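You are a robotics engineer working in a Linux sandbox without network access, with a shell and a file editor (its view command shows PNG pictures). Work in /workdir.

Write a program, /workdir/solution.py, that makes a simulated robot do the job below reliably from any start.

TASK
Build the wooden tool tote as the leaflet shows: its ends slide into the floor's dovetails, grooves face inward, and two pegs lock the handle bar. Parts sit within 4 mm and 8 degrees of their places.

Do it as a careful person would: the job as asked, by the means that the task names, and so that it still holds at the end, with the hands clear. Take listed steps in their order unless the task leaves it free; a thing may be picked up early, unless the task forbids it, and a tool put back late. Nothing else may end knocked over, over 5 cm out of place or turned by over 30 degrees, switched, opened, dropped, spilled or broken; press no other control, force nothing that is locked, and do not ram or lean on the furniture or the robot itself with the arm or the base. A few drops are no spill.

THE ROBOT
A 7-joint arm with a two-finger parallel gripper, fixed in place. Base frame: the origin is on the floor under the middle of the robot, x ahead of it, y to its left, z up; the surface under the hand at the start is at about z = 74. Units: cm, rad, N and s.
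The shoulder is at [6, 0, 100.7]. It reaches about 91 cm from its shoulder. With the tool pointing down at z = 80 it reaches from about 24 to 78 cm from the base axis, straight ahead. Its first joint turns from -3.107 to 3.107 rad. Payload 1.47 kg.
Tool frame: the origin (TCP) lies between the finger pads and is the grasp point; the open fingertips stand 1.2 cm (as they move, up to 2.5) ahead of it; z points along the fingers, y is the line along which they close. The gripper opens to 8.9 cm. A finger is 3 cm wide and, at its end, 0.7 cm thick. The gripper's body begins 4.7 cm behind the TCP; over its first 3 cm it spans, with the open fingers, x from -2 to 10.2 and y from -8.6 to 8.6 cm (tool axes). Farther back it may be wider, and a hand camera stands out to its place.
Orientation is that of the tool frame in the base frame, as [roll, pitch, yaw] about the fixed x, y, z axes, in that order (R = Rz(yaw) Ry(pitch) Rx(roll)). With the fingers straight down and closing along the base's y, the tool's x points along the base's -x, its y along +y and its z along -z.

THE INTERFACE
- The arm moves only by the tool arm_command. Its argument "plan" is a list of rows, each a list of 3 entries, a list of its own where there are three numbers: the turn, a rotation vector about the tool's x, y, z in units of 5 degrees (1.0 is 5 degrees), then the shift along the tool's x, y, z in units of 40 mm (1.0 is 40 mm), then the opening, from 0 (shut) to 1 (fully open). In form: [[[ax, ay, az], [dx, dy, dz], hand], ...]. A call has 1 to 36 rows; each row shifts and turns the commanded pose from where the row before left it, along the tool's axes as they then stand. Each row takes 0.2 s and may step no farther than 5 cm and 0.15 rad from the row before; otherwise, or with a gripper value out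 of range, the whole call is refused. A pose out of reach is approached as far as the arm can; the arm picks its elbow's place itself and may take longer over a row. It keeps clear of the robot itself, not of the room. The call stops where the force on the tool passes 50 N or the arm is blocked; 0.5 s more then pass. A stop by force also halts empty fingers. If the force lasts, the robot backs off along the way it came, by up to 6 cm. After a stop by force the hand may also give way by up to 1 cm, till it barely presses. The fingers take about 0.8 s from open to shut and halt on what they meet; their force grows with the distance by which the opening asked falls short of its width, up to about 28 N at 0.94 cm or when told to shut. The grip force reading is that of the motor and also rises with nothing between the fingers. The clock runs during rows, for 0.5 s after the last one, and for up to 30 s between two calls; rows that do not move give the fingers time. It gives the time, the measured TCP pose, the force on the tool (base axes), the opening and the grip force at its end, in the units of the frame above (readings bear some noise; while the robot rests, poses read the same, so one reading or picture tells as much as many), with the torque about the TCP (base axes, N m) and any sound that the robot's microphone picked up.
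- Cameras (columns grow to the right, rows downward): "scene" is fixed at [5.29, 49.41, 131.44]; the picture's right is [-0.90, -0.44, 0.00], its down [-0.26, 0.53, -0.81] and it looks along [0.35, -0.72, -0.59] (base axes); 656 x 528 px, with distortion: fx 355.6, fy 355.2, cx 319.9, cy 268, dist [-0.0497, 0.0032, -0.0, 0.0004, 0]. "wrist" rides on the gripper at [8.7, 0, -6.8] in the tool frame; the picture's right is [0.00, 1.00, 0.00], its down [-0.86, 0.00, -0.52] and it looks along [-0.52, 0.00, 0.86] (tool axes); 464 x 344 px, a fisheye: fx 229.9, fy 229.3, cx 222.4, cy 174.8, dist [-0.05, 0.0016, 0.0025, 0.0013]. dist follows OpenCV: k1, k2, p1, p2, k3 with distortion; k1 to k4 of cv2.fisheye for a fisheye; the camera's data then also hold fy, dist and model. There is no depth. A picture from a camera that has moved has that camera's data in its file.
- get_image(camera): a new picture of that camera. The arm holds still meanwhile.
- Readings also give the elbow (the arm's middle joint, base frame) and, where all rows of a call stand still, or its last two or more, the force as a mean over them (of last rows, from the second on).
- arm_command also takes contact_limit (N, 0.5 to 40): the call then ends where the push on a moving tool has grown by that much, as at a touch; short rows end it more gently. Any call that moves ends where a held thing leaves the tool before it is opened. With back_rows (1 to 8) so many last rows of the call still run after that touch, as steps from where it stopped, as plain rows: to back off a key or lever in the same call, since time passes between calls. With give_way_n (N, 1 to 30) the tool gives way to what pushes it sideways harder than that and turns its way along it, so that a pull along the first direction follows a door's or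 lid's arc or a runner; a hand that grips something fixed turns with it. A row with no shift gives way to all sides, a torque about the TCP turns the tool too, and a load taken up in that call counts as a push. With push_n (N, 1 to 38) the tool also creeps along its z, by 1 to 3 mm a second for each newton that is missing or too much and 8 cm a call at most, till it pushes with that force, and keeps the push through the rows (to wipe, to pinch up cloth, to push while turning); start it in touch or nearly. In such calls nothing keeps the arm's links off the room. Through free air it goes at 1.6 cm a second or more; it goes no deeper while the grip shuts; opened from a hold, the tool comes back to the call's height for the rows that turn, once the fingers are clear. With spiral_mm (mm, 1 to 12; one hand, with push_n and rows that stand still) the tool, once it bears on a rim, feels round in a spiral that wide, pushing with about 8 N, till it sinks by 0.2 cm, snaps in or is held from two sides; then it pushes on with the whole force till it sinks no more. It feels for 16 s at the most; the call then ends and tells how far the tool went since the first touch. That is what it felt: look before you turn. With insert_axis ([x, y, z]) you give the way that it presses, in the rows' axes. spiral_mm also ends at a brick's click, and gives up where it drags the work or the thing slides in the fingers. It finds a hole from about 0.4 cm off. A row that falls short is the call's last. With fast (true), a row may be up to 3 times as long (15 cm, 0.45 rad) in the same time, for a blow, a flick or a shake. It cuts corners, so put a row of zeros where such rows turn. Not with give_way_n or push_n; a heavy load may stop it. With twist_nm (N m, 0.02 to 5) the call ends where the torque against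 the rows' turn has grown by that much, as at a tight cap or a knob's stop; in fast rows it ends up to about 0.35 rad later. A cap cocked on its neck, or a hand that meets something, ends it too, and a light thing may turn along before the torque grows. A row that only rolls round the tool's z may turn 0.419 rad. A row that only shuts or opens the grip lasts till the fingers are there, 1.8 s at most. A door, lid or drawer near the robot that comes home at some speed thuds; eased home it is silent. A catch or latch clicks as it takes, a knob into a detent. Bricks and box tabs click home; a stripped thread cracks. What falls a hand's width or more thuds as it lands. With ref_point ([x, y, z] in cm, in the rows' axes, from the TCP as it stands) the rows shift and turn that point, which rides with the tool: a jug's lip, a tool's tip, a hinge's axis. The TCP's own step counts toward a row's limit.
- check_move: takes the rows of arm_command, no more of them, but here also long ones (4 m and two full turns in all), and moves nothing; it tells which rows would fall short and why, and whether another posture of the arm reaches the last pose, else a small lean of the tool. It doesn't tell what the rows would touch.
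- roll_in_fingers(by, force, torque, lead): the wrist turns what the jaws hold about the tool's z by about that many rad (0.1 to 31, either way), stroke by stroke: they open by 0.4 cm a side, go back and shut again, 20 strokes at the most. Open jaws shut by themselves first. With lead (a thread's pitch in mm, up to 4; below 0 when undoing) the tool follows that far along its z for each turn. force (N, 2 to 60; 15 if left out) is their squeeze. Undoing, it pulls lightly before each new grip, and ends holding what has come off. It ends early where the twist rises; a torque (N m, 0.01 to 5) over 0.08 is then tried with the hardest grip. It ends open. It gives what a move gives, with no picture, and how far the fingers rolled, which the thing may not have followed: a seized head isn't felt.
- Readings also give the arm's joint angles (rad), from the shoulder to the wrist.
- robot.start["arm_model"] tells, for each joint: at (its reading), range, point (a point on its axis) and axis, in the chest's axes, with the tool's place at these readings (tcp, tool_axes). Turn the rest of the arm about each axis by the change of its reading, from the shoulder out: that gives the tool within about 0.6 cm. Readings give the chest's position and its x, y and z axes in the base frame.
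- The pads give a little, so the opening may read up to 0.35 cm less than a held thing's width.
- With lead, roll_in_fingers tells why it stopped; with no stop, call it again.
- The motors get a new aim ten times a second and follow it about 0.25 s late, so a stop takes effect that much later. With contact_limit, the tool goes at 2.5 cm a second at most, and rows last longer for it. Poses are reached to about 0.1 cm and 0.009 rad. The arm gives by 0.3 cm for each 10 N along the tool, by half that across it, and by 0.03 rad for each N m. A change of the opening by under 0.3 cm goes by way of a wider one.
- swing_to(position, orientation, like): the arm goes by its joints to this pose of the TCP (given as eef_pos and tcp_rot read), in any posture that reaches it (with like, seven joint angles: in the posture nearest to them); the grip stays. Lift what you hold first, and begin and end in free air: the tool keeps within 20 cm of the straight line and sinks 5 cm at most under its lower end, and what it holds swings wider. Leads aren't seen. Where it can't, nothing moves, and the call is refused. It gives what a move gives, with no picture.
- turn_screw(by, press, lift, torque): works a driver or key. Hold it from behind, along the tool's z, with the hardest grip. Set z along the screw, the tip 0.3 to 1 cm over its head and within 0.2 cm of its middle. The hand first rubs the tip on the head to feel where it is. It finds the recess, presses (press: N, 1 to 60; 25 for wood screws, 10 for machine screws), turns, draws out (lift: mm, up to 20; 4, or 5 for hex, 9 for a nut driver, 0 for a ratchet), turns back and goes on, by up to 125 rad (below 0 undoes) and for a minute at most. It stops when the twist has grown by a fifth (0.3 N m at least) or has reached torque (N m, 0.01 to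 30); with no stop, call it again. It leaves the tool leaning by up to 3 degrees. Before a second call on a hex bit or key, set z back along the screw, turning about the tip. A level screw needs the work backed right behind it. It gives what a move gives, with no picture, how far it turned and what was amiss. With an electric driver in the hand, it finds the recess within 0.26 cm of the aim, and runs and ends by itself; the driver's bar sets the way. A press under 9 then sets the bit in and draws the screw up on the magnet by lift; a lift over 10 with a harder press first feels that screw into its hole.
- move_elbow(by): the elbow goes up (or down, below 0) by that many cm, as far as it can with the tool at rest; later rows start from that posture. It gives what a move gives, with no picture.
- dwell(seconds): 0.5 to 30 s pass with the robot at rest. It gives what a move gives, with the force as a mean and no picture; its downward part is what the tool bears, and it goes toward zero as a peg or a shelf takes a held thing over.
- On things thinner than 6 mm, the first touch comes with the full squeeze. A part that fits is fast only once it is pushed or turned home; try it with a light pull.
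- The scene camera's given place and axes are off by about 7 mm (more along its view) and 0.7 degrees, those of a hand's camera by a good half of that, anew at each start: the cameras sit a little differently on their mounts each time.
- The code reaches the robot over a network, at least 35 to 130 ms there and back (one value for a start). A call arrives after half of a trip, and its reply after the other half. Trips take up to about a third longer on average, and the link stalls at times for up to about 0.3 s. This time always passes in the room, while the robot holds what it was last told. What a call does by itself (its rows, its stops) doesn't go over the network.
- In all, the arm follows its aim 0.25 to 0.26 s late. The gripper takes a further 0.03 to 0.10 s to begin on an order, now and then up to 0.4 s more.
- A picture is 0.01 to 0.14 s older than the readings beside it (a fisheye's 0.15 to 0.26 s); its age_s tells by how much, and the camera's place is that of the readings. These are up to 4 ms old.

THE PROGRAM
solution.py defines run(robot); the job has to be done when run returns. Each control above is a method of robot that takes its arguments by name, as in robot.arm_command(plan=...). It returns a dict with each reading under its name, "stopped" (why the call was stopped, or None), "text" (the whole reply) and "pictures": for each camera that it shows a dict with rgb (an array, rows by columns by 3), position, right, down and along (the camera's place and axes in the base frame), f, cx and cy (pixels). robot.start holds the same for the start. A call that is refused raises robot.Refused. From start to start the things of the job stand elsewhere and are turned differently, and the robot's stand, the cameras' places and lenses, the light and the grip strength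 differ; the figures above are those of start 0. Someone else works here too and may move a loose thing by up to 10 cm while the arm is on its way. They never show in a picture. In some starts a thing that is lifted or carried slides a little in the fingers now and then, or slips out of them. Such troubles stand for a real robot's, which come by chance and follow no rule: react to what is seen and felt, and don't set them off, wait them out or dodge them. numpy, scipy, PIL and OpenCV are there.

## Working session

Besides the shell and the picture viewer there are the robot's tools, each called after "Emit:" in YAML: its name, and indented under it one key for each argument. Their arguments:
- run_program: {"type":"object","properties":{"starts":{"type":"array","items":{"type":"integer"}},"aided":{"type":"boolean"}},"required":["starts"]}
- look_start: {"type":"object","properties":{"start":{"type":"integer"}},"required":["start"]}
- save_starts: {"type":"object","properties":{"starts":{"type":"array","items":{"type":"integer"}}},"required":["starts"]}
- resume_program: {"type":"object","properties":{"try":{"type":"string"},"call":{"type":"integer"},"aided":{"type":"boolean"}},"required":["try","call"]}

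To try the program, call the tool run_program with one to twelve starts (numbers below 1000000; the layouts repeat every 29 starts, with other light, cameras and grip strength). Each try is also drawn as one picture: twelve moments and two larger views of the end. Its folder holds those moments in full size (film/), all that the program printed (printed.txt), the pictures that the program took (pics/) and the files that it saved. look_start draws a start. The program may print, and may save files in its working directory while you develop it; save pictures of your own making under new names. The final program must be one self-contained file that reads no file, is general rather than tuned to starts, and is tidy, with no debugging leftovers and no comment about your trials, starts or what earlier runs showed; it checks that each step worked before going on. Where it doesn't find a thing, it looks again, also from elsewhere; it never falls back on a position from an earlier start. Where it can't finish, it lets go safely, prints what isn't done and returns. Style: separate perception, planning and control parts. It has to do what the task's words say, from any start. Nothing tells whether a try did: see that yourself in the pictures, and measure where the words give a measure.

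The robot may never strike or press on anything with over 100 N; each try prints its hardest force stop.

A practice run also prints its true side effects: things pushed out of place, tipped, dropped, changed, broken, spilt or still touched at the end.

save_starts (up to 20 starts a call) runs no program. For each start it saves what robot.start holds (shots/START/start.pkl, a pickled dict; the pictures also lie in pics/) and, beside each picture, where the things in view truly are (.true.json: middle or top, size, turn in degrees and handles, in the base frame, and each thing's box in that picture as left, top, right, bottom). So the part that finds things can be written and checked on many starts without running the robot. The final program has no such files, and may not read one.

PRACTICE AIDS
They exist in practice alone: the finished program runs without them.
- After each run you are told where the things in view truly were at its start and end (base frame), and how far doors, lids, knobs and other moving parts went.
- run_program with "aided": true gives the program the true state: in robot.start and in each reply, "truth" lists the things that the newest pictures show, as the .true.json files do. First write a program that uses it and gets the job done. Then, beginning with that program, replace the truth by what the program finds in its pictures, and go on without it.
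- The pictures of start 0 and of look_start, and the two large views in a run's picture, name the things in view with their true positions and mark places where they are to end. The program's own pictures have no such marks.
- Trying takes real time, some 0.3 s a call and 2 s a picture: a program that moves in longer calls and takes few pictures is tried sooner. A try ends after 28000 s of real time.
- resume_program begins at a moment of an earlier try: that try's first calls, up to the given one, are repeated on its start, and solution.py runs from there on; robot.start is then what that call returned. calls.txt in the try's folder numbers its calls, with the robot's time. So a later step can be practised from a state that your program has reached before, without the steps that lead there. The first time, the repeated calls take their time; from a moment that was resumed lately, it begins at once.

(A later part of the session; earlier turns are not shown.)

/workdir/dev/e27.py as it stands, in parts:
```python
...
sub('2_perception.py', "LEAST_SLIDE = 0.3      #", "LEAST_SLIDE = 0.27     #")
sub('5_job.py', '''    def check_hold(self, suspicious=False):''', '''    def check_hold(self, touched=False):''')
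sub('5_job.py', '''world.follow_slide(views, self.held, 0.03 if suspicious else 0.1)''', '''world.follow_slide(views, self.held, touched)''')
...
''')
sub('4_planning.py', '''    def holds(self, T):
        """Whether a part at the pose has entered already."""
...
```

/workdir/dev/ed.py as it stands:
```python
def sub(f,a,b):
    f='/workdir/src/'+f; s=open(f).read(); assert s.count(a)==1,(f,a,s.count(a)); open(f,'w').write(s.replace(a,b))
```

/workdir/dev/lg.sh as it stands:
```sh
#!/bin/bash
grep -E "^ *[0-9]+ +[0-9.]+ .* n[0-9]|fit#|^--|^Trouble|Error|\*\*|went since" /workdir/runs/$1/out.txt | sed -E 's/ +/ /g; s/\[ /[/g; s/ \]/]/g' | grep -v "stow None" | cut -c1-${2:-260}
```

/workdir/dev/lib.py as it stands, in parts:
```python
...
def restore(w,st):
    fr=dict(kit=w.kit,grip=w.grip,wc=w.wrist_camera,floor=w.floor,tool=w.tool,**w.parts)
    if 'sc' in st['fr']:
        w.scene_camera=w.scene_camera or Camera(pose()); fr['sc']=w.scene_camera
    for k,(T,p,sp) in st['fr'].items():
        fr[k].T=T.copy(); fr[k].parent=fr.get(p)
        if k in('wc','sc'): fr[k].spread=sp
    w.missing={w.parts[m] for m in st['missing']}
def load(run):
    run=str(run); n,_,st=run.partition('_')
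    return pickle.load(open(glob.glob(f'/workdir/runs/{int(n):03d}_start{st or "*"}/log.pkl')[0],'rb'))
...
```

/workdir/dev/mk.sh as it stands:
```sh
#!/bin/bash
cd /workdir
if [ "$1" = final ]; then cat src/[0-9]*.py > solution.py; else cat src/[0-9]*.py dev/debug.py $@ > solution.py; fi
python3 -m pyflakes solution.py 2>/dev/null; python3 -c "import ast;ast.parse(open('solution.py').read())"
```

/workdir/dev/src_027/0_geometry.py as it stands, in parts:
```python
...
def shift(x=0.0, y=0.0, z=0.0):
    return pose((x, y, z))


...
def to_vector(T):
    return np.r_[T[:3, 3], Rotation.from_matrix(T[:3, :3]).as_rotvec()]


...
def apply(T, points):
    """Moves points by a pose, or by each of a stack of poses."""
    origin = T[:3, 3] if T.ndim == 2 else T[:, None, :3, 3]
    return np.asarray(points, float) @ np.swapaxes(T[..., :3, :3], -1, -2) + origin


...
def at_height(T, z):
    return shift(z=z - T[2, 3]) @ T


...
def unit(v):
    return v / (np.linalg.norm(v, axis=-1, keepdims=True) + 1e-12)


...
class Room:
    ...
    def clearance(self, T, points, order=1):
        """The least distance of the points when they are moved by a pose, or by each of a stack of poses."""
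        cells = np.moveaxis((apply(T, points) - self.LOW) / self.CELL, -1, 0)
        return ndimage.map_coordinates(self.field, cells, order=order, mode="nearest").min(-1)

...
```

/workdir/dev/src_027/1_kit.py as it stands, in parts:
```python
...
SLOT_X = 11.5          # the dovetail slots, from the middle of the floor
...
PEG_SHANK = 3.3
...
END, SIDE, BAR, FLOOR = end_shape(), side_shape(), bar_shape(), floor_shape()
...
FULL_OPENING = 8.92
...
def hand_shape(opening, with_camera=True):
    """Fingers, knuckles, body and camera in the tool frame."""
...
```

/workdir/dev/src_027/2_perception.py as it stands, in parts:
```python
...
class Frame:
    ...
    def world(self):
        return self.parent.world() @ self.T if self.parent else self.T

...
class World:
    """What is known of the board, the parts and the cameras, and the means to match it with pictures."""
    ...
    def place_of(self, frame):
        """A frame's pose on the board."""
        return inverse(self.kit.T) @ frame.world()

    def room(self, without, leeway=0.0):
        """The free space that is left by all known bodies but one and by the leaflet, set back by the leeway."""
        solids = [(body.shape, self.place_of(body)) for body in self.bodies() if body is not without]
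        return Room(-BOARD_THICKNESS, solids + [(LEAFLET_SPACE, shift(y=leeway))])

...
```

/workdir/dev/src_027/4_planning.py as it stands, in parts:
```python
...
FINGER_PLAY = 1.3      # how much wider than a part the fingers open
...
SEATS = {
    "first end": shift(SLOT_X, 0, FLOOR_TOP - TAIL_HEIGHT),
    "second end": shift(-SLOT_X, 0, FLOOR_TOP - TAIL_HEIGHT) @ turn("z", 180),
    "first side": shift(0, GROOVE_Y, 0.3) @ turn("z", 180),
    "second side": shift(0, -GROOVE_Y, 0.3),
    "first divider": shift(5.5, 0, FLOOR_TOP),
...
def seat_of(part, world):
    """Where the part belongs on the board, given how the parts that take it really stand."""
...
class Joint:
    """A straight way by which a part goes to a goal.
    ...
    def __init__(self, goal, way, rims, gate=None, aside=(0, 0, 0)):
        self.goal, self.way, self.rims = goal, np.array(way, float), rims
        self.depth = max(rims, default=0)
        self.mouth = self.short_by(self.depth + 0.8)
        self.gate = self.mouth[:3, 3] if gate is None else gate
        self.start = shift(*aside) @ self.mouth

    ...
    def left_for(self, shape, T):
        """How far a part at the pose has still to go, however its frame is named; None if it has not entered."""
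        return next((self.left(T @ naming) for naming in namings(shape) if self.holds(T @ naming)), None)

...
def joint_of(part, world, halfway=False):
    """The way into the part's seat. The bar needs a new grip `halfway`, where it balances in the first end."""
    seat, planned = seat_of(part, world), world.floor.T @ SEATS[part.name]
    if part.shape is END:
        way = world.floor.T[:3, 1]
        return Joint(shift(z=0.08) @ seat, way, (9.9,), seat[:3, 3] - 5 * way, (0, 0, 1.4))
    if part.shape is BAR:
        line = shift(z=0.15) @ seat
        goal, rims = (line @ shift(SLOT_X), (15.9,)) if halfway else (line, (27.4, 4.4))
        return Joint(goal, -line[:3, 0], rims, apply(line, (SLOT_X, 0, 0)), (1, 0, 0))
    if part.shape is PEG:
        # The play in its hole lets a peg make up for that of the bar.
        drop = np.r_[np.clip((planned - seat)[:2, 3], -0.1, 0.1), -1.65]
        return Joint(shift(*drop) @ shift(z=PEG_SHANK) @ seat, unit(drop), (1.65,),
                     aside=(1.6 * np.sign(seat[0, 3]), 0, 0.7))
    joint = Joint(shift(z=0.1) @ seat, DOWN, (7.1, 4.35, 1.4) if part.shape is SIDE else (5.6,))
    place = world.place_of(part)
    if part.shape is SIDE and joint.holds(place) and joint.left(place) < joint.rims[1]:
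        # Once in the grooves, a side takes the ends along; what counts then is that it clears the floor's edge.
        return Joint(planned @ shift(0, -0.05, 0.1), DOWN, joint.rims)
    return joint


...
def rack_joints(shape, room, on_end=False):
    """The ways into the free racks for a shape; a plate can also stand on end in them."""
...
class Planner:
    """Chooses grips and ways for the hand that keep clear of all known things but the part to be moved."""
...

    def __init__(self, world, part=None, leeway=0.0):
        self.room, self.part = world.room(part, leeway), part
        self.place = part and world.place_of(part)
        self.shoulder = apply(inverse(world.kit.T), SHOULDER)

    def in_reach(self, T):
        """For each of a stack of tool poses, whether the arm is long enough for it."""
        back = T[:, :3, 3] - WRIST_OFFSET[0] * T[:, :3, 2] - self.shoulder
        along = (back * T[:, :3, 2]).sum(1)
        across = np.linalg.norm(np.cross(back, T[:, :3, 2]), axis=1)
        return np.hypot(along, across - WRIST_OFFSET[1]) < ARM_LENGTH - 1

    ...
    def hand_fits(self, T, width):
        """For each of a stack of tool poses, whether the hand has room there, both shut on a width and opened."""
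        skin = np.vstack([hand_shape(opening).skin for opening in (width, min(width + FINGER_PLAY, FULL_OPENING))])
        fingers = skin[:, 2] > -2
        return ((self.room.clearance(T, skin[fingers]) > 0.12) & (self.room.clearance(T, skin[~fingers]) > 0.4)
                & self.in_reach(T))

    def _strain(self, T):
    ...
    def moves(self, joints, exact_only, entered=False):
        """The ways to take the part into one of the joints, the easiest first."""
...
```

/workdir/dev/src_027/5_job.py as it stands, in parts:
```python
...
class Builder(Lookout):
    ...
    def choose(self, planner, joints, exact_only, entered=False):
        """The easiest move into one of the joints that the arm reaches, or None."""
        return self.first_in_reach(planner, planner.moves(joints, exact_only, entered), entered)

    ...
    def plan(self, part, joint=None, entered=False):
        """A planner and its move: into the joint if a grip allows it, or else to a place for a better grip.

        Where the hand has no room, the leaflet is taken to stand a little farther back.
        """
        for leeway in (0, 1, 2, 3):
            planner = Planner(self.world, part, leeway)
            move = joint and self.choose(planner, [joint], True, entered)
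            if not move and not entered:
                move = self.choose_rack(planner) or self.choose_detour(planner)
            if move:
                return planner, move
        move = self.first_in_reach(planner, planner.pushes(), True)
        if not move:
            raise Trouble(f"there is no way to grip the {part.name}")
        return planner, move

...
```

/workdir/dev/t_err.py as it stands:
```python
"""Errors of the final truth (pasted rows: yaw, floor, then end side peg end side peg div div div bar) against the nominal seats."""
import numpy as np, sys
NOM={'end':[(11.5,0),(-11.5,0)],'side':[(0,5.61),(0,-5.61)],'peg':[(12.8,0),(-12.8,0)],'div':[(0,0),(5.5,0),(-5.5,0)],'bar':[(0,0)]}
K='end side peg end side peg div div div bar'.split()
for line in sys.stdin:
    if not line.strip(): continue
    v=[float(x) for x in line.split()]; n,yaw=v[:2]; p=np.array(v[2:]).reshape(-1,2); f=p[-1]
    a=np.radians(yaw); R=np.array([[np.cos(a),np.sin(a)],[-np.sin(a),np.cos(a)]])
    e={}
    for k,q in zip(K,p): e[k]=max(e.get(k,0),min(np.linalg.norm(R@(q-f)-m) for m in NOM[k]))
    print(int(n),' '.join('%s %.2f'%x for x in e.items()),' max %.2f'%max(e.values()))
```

```bash
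cd /workdir/dev; cat > t_margin.py <<'E'
from lib import *
import sys
def fits(extra):
    def hand_fits(self, T, width):
        skin = np.vstack([hand_shape(opening).skin for opening in (width, min(width + FINGER_PLAY, FULL_OPENING))])
        fingers = skin[:, 2] > -2
        return ((self.room.clearance(T, skin[fingers]) > 0.12+extra) & (self.room.clearance(T, skin[~fingers]) > 0.4+extra) & self.in_reach(T))
    return hand_fits
res=collections.defaultdict(list)
for d in sorted(glob.glob('/workdir/runs/'+sys.argv[1])):
    L=pickle.load(open(d+'/log.pkl','rb'))
    for name in SEATS:
        held=[i for i,v in enumerate(L) if v['kind']=='fit' and v['after']['fr'][name][1]=='grip']
        starts=[i for i in held if L[max(j for j in range(i) if L[j]['kind']=='fit')]['after']['fr'][name][1]!='grip']
        if not starts: continue
        for s in starts[-2 if name=='handle bar' else 0:][:2 if name=='handle bar' else 1]:
            i=max(j for j in range(s) if L[j]['kind']=='fit')
            w=World(); restore(w,L[i]['after']); p=w.parts[name]
            left=joint_of(p,w).left_for(p.shape,w.place_of(p)); ent=left is not None
            half=p.shape is BAR and not (ent and left<SLOT_X+1.5)
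            J=joint_of(p,w,half); m=-1
            for extra in (0,0.05,0.1,0.2,0.4):
                Planner.hand_fits=fits(extra)
                if next(Planner(w,p).moves([J],True,ent),None) is None: break
                m=extra
            res[name+(' 2' if ent else '')].append(m)
for k,v in res.items(): print(k,v)
E
time python3 t_margin.py '028*'; python3 - <<'E'
import sys; sys.path.insert(0,'/workdir/dev')
from lib import *
L=load('28_132'); w=World(); restore(w,L[138]['after'])
for n in ('first end','second end','handle bar'): print(n, to_vector(w.place_of(w.parts[n])), apply(w.place_of(w.parts[n]),[(-12.8,0,0),(12.8,0,0)]) if 'bar' in n else '')
print(seat_of(w.parts['second peg'],w)[:3,3])
E
```

```text
first end [0.4, 0.4, 0.4, 0.4, 0.4, 0.4, 0.4, 0.4, 0.4, 0.4, 0.4, 0.4]
second end [0.4, 0.4, 0.4, 0.4, 0.4, 0.4, 0.4, 0.4, 0.4, 0.4, 0.4, 0.4]
first side [0.4, 0.4, 0.4, 0.4, 0.4, 0.4, 0.4, 0.4, 0.4, 0.4, 0.4, 0.4]
second side [0.4, 0.4, 0.4, 0.4, 0.4, 0.4, 0.4, 0.4, 0.4, 0.4, 0.4, 0.4]
first divider [0.1, 0.1, 0.1, 0.1, 0.1, 0.1, 0.1, 0.05, 0.05, 0.1, 0.1, 0.1]
second divider [0.4, 0.4, 0.4, 0.4, 0.4, 0.4, 0.4, 0.4, 0.4, 0.4, 0.4, 0.4]
third divider [0.1, 0.1, 0.1, 0.1, 0.1, 0.1, 0.1, 0.1, 0.1, 0.1, 0.1, 0.1]
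handle bar [0.4, 0.4, 0.4, 0.4, 0.4, 0.4, 0.4, 0.4, 0.4, -1, 0.4, 0.4]
handle bar 2 [0.4, 0.4, 0.4, 0.4, 0.4, 0.4, 0.4, 0.4, 0.4, 0.4, 0.4, 0.4]
first peg [0.4, 0.4, 0.4, 0.4, 0.4, 0.4, 0.4, -1, 0.4, 0.4, 0.4, 0.4]
second peg [0.05, 0.05, 0, 0.4, 0.05, 0, 0.05, 0, 0, -1, 0, 0.05]
first end [11.488  0.195  0.922 -0.003  0.002  0.001] 
second end [-11.481   0.08    0.921  -0.001  -0.002  -3.14 ] 
handle bar [-0.001  0.121 12.702 -0.001 -0.006  0.006] [[-12.8     0.047  12.627]
 [ 12.799   0.195  12.777]]
[-12.806   0.048  10.327]
real	2m4.581s
user	2m3.852s
sys	0m0.272s
```

```bash
cd /workdir/dev; cat > e28.py <<'E'
from ed import sub
sub('4_planning.py', '''        # The play in its hole lets a peg make up for that of the bar.
        drop = np.r_[np.clip((planned - seat)[:2, 3], -0.1, 0.1), -1.65]
        return Joint(shift(*drop) @ shift(z=PEG_SHANK) @ seat, unit(drop), (1.65,),
                     aside=(1.6 * np.sign(seat[0, 3]), 0, 0.7))
''', '''        # The play in its hole lets a peg make up for that of the bar. It is let go just before the fingers meet the end.
        drop = np.r_[np.clip((planned - seat)[:2, 3], -0.1, 0.1), -1.55]
        rim = at_height(seat, max(seat[2, 3], planned[2, 3]) + PEG_SHANK)
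        return Joint(shift(*drop) @ rim, unit(drop), (1.55,), aside=(1.6 * np.sign(seat[0, 3]), 0, 0.7))
''')
sub('4_planning.py', '''    def __init__(self, world, part=None, leeway=0.0):
        self.room, self.part = world.room(part, leeway), part
''', '''    def __init__(self, world, part=None, leeway=0.0, spare=0.12):
        self.room, self.part, self.spare = world.room(part, leeway), part, spare
''')
sub('4_planning.py', '''        return ((self.room.clearance(T, skin[fingers]) > 0.12) & (self.room.clearance(T, skin[~fingers]) > 0.4)
                & self.in_reach(T))
''', '''        least = np.minimum(self.room.clearance(T, skin[fingers]), self.room.clearance(T, skin[~fingers]) - 0.28)
        return (least > self.spare) & self.in_reach(T)
''')
sub('5_job.py', '''        Where the hand has no room, the leaflet is taken to stand a little farther back.
        """
        for leeway in (0, 1, 2, 3):
            planner = Planner(self.world, part, leeway)
            move = joint and self.choose(planner, [joint], True, entered)
''', '''        A part that no other place would serve better may be taken with no room to spare.
        Where the hand has no room at all, the leaflet is taken to stand a little farther back.
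        """
        racked = any(rack.left_for(part.shape, self.world.place_of(part)) is not None
                     for rack in rack_joints(part.shape, self.world.room(part)))
        for leeway in (0, 1, 2, 3):
            planner = Planner(self.world, part, leeway)
            move = joint and self.choose(planner, [joint], True, entered)
            if not move and joint and (racked or entered):
                move = self.choose(Planner(self.world, part, leeway, spare=0), [joint], True, entered)
''')
E
python3 e28.py; awk 'length>120 {print FILENAME": "FNR}' ../src/*.py; python3 t_pegfit.py '028*' | cut -c1-120 | grep sec; grep -n "def rack_joints" -A16 ../src/4_planning.py | head -20
```

```text
../src/4_planning.py: 172
028_start123 sec seat [-12.75  -0.07] end -11.54 new  0.19  2.60 n5  old  0.09  2.60 n6  moves 3
028_start124 sec seat [-12.86   0.06] end -11.56 new  0.18  2.60 n6  old  0.08  2.60 n4  moves 3
028_start125 sec seat [-12.89   0.1 ] end -11.49 new  0.17  2.60 n5  old  0.04  2.60 n4  moves 3
028_start126 sec seat [-12.78  -0.14] end -11.53 new  0.17  2.60 n6  old  0.07  2.60 n4  moves 3
028_start127 sec seat [-12.82   0.09] end -11.55 new  0.17  2.60 n5  old  0.06  2.60 n4  moves 3
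028_start128 sec seat [-12.88   0.09] end -11.52 new  0.16  2.60 n5  old  0.05  2.60 n4  moves 3
028_start129 sec seat [-12.82  -0.06] end -11.51 new  0.17  2.60 n5  old  0.06  2.60 n4  moves 3
028_start130 sec seat [-12.96   0.14] end -11.52 new  0.17  2.60 n5  old  0.05  2.60 n4  moves 3
028_start131 sec seat [-12.76  -0.02] end -11.44 new  0.15  2.60 n5  old  0.04  2.60 n4  moves 3
028_start132 sec seat [-12.81   0.05] end -11.47 new  0.16  2.60 n5  old -0.02  2.60 n0  moves 3
028_start133 sec seat [-12.91  -0.04] end -11.54 new  0.18  2.60 n5  old  0.02  2.60 n4  moves 3
028_start134 sec seat [-12.75  -0.  ] end -11.54 new  0.19  2.60 n6  old  0.09  2.60 n5  moves 3
196:def rack_joints(shape, room, on_end=False):
197-    """The ways into the free racks for a shape; a plate can also stand on end in them."""
198-    stances = [pose()]
199-    if on_end:
200-        stances = [shape.turned("xyz"[np.argmin(shape.size)], angle) for angle in (90, -90) if shape in (SIDE, DIVIDER)]
201-    joints = []
202-    for (kind, rack), stance, half_turn in itertools.product(RACKS.values(), stances, (0, 180)):
203-        if kind is shape and room.clearance(rack, [shape.middle]) > 0.3:
204-            lowest = apply(stance, shape.corners)[:, 2].min() - shape.low[2]
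205-            goal = shift(z=0.1 - lowest) @ rack @ turn("z", half_turn) @ stance
206-            if room.clearance(goal, shape.skin) > -0.15:
207-                joints.append(Joint(goal, DOWN, (RACK_DEPTH[shape],)))
208-    return joints
209-
210-
211-def lying_joints(shape, room):
212-    """The ways to lay a part down: on top of an empty rack, where the fingers get well round it, or on the board."""
```

```bash
cd /workdir/dev; python3 -c "
from ed import sub
sub('4_planning.py','# The play in its hole lets a peg make up for that of the bar. It is let go just before the fingers meet the end.','# The play in its hole lets a peg make up for that of the bar. It drops the last bit, as the end is in the way.')"; awk 'length>120 {print FILENAME": "FNR}' ../src/*.py; cd ..; dev/lg.sh 028_start130 170 | sed -n '/choose first peg/,/choose second peg/p' | grep -v "fit#" | sed -E 's/ e\[[^]]*\]//; s/ M \[[^]]*\]//' | head -60
```

```text
** choose first peg exact w1.2 (25.0 6.0 6.5 f90 t0,-0) -> (12.8 0.1 18.2 f90 t-0,0) checks 1 0.5s
203 585.5 hover<approach n20 at [25.09 6.03 9.16] F [0.5 0.5 -0.] w 2.43 
205 588.7 pick<advance n11 at [24.97 6.08 6.63] F [0.3 0.6 0.7] w 2.43 co=5 
206 590.0 set_opening<grip n1 at [24.96 6.11 6.66] F [-0.8 0.5 -0.3] w 1.17 
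207 593.2 carry<advance n12 at [25.04 6.15 11.72] F [0.4 -0.1 -0.7] w 1.17 co=8 
208 604.3 carry<advance n32 at [15.08 2.91 22.43] F [-0.1 -0.7 1.1] w 0.00 co=4 stopped in row 29: the held thing left the to
Trouble with the first peg: it slipped in the fingers.
210 608.0 hover<look_from n14 at [26.31 1.08 23.29] F [-0.3 0.7 0.] w 0.00 
213 611.1 hover<look_from n11 at [14.96 -3.79 22.96] F [-1.1 -0.8 -0.4] w 0.00 
216 614.3 hover<look_from n11 at [4.15 1.13 23.09] F [0.6 -0.8 0.2] w 0.00 
** search#127 first peg True mid [18.574 4.804 0.58] up [1. 0. 0.] head 163 s0.88 b47 13s
** choose first peg exact None checks 0 0.0s
** choose first peg stow w2.4 (20.4 4.9 2.6 f2 t-0,-0) -> (-4.3 -12.3 2.6 f225 t0,0) checks 1 1.0s
** choose first peg stow w2.4 (-4.9 -12.9 3.1 f45 t0,-45) -> (27.5 6.0 5.7 f0 t-0,45) checks 1 0.7s
220 634.1 hover<approach n12 at [20.41 4.78 5.62] F [-0.1 -0.6 -0.3] w 3.60 
222 637.3 pick<stow n11 at [20.34 4.72 2.63] F [-0.1 -0. -0.2] w 3.60 co=5 
223 638.6 set_opening<grip n1 at [20.35 4.72 2.62] F [0.6 0.7 -0.3] w 2.39 
224 642.4 carry<stow n10 at [20.34 4.69 6.46] F [-0.3 -0.3 0.1] w 2.39 co=8 
225 656.1 carry<stow n36 at [6.75 -11.52 7.88] F [-0.6 0.1 0.1] w 2.39 co=4 
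226 661.9 carry<stow n36 at [-0.48 -11.59 8.13] F [0.9 0.2 -0.2] w 0.00 co=4 stopped in row 20: the held thing left the
Trouble with the first peg: it slipped in the fingers.
228 668.2 hover<look_from n27 at [8.77 -12.09 22.9] F [-0.1 0.6 -0.5] w 0.00 
231 671.4 hover<look_from n11 at [-2.02 -17.04 22.92] F [-1.3 0.3 0.] w 0.00 
234 675.2 hover<look_from n11 at [-13.15 -11.9 23.08] F [0.5 -0.2 -0.3] w 0.00 
** search#134 first peg True mid [-2.231 -11.843 0.58] up [-1. -0. 0.] head -38 s0.87 b45 13s
** choose first peg exact None checks 0 0.1s
** choose first peg stow w5.0 (-2.3 -11.6 2.8 f280 t0,-15) -> (-3.2 -11.2 2.8 f45 t0,-15) checks 1 0.2s
** choose first peg stow w5.0 (-2.2 -12.1 2.8 f100 t-0,-15) -> (-3.0 -10.7 2.8 f270 t-0,-15) checks 1 0.2s
** choose first peg stow w5.0 (-2.3 -11.6 2.8 f280 t0,-15) -> (-2.8 -11.2 2.8 f135 t0,-15) checks 1 0.2s
** choose first peg stow w2.4 (-4.9 -12.9 3.1 f45 t0,-45) -> (27.5 6.0 5.7 f0 t-0,45) checks 1 0.6s
240 700.1 hover<approach n36 at [-3.29 -11.63 19.78] F [-0.1 -0.6 0.2] w 6.29 
241 702.9 hover<approach n11 at [-2.11 -11.6 5.77] F [0.2 -0.9 0.2] w 6.29 
243 706.1 pick<stow n11 at [-2.22 -11.56 2.67] F [0.3 -0.3 0.5] w 6.29 co=5 
244 707.9 set_opening<grip n1 at [-2.22 -11.58 2.67] F [0.9 -0.8 -0.5] w 5.01 
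245 710.2 carry<stow n7 at [-2.31 -11.58 5.26] F [0.7 -0.4 -0.1] w 5.01 co=8 
246 718.2 carry<stow n36 at [-2.31 -11.55 6.73] F [-0.1 -0.1 -0.2] w 5.01 co=4 
247 725.8 carry<stow n34 at [-2.93 -11.3 5.61] F [0.2 -0.8 -0.2] w 5.01 co=4 
248 729.0 carry<stow n13 at [-2.88 -11.21 3.43] F [-0.3 0.1 -0.4] w 5.01 co=4 
251 731.7 feel_to<stow n6 at [-2.89 -11.15 2.66] F [0.1 0.1 1.8] w 5.01 co=3 
252 733.8 let_go<stow n6 at [-2.88 -11.22 5.69] F [0.2 0.4 0.7] w 6.26 
** choose first peg exact None checks 0 0.1s
** choose first peg stow w2.4 (-5.0 -13.0 3.1 f45 t0,-45) -> (27.5 6.0 5.7 f-0 t-0,45) checks 1 0.6s
255 741.1 hover<approach n24 at [-5.03 -13.12 6.12] F [0.7 0.4 -0.] w 3.61 
257 744.4 pick<stow n11 at [-4.93 -12.83 2.99] F [-0.1 -0.1 1.3] w 3.61 co=5 
258 745.4 set_opening<grip n1 at [-4.95 -12.81 2.92] F [0. 0.6 0.5] w 2.41 
259 748.0 carry<stow n7 at [-4.91 -12.84 4.92] F [1.1 0.4 0.1] w 2.41 co=8 
260 756.8 carry<stow n36 at [9.58 -11.57 7.96] F [0.6 -0.1 -1.] w 2.41 co=4 
261 769.3 carry<stow n36 at [26.74 5.09 9.81] F [-0.1 0.4 -0.9] w 2.41 co=4 
262 770.6 carry<stow n2 at [27.32 5.9 9.86] F [-0.4 -0. 0.] w 2.41 co=4 
263 773.0 carry<stow n9 at [27.39 5.89 8.42] F [0.6 0.6 -0.3] w 2.41 co=4 
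 ** refit first peg [0.02 0.00 -0.12 | 0 45 -0] s0.94 b43 1.6s
266 780.7 slide<stow n23 at [27.33 5.93 5.6] F [-0.6 -1.2 1.4] w 2.41 co=4.0 
267 782.8 let_go<stow n6 at [29.38 5.92 7.77] F [-0.6 0.1 -0.4] w 3.71 
** choose first peg exact w1.2 (25.0 5.9 6.5 f90 t0,0) -> (12.8 0.1 18.2 f90 t0,-0) checks 1 0.3s
270 789.5 hover<approach n26 at [25.01 5.89 9.32] F [0.1 -0.2 -0.1] w 2.46 
272 792.7 pick<advance n11 at [25.02 5.94 6.46] F [-0.2 -0.5 -1.1] w 2.46 co=5 
273 794.0 set_opening<grip n1 at [25.01 5.95 6.47] F [0.2 0.8 1.1] w 1.20 
274 797.2 carry<advance n12 at [25.08 5.9 11.18] F [0. -0.4 0.4] w 1.20 co=8 
275 809.5 carry<advance n32 at [14.4 0.11 21.96] F [0.5 -0.6 -0.4] w 1.20 co=4 
276 811.6 carry<advance n7 at [14.37 0.08 21.28] F [-0.1 -0.6 -0.] w 1.20 co=4 
```

```bash
cd /workdir/dev; python3 t_err.py <<'E'
123 -45 46.8 30.5 34.5 34.6 47.7 29.6 30.4 46.7 42.5 42.7 29.4 47.5 34.7 42.5 42.5 34.7 38.6 38.7 38.6 38.5 38.6 38.6
124 -90 44.7 -1.4 39.0 10.1 44.8 -2.8 44.6 21.6 50.3 10.2 44.6 22.9 44.6 15.7 44.6 4.6 44.6 10.2 44.7 10.1 44.5 10.1
125 -45 43.2 34.0 31.1 38.2 44.0 33.0 27.0 50.4 39.2 46.2 26.0 51.3 31.2 46.0 39.0 38.2 35.1 42.1 35.0 42.2 35.1 42.1
126 -45 50.3 34.0 38.1 38.1 51.2 33.1 33.9 50.2 46.1 46.1 32.9 51.0 38.2 45.9 46.0 38.2 42.1 42.1 42.1 42.1 42.1 42.1
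127 -45 36.2 34.1 24.1 38.2 37.1 33.1 19.9 50.4 32.1 46.3 18.9 51.1 24.2 46.1 31.9 38.3 28.0 42.1 28.0 42.2 28.0 42.1
128 -45 36.2 34.0 24.1 38.2 37.0 33.1 19.9 50.4 32.1 46.2 18.9 51.2 24.2 46.0 31.9 38.2 28.1 42.1 28.0 42.2 28.0 42.1
129 -45 46.7 30.4 34.5 34.6 47.6 29.5 30.4 46.7 42.6 42.6 29.4 47.6 34.7 42.5 42.5 34.7 38.6 38.6 38.5 38.5 38.6 38.5
130 -45 43.2 34.1 31.0 38.3 44.1 33.2 26.9 50.4 39.1 46.3 25.9 51.3 31.1 46.1 38.9 38.3 35.0 42.2 35.0 42.3 35.0 42.1
131 -90 49.7 3.5 43.9 15.0 49.6 2.1 49.5 26.5 55.3 15.1 49.5 27.9 49.5 20.5 49.6 9.5 49.6 15.0 49.5 15.0 49.5 15.0
133 -45 36.0 41.0 23.8 45.2 36.9 40.0 19.7 57.3 31.8 53.2 18.8 58.3 23.9 53.1 31.8 45.3 27.8 49.2 27.8 49.1 27.9 49.1
134 -45 46.6 23.3 34.5 27.5 47.5 22.4 30.5 39.7 42.5 35.5 29.5 40.5 34.6 35.4 42.4 27.6 38.6 31.5 38.5 31.4 38.6 31.5
E
cd ..; dev/mk.sh; cp -r src dev/src_029
```

```text
123 end 0.08 side 0.15 peg 0.21 div 0.10 bar 0.10  max 0.21
124 end 0.20 side 0.21 peg 0.32 div 0.14 bar 0.20  max 0.32
125 end 0.17 side 0.19 peg 0.16 div 0.02 bar 0.14  max 0.19
126 end 0.08 side 0.05 peg 0.21 div 0.09 bar 0.00  max 0.21
127 end 0.17 side 0.27 peg 0.07 div 0.14 bar 0.10  max 0.27
128 end 0.17 side 0.19 peg 0.07 div 0.10 bar 0.10  max 0.19
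129 end 0.10 side 0.15 peg 0.16 div 0.11 bar 0.10  max 0.16
130 end 0.17 side 0.27 peg 0.16 div 0.11 bar 0.20  max 0.27
131 end 0.20 side 0.21 peg 0.14 div 0.10 bar 0.00  max 0.21
133 end 0.10 side 0.15 peg 0.16 div 0.16 bar 0.10  max 0.16
134 end 0.15 side 0.14 peg 0.16 div 0.11 bar 0.14  max 0.16
```

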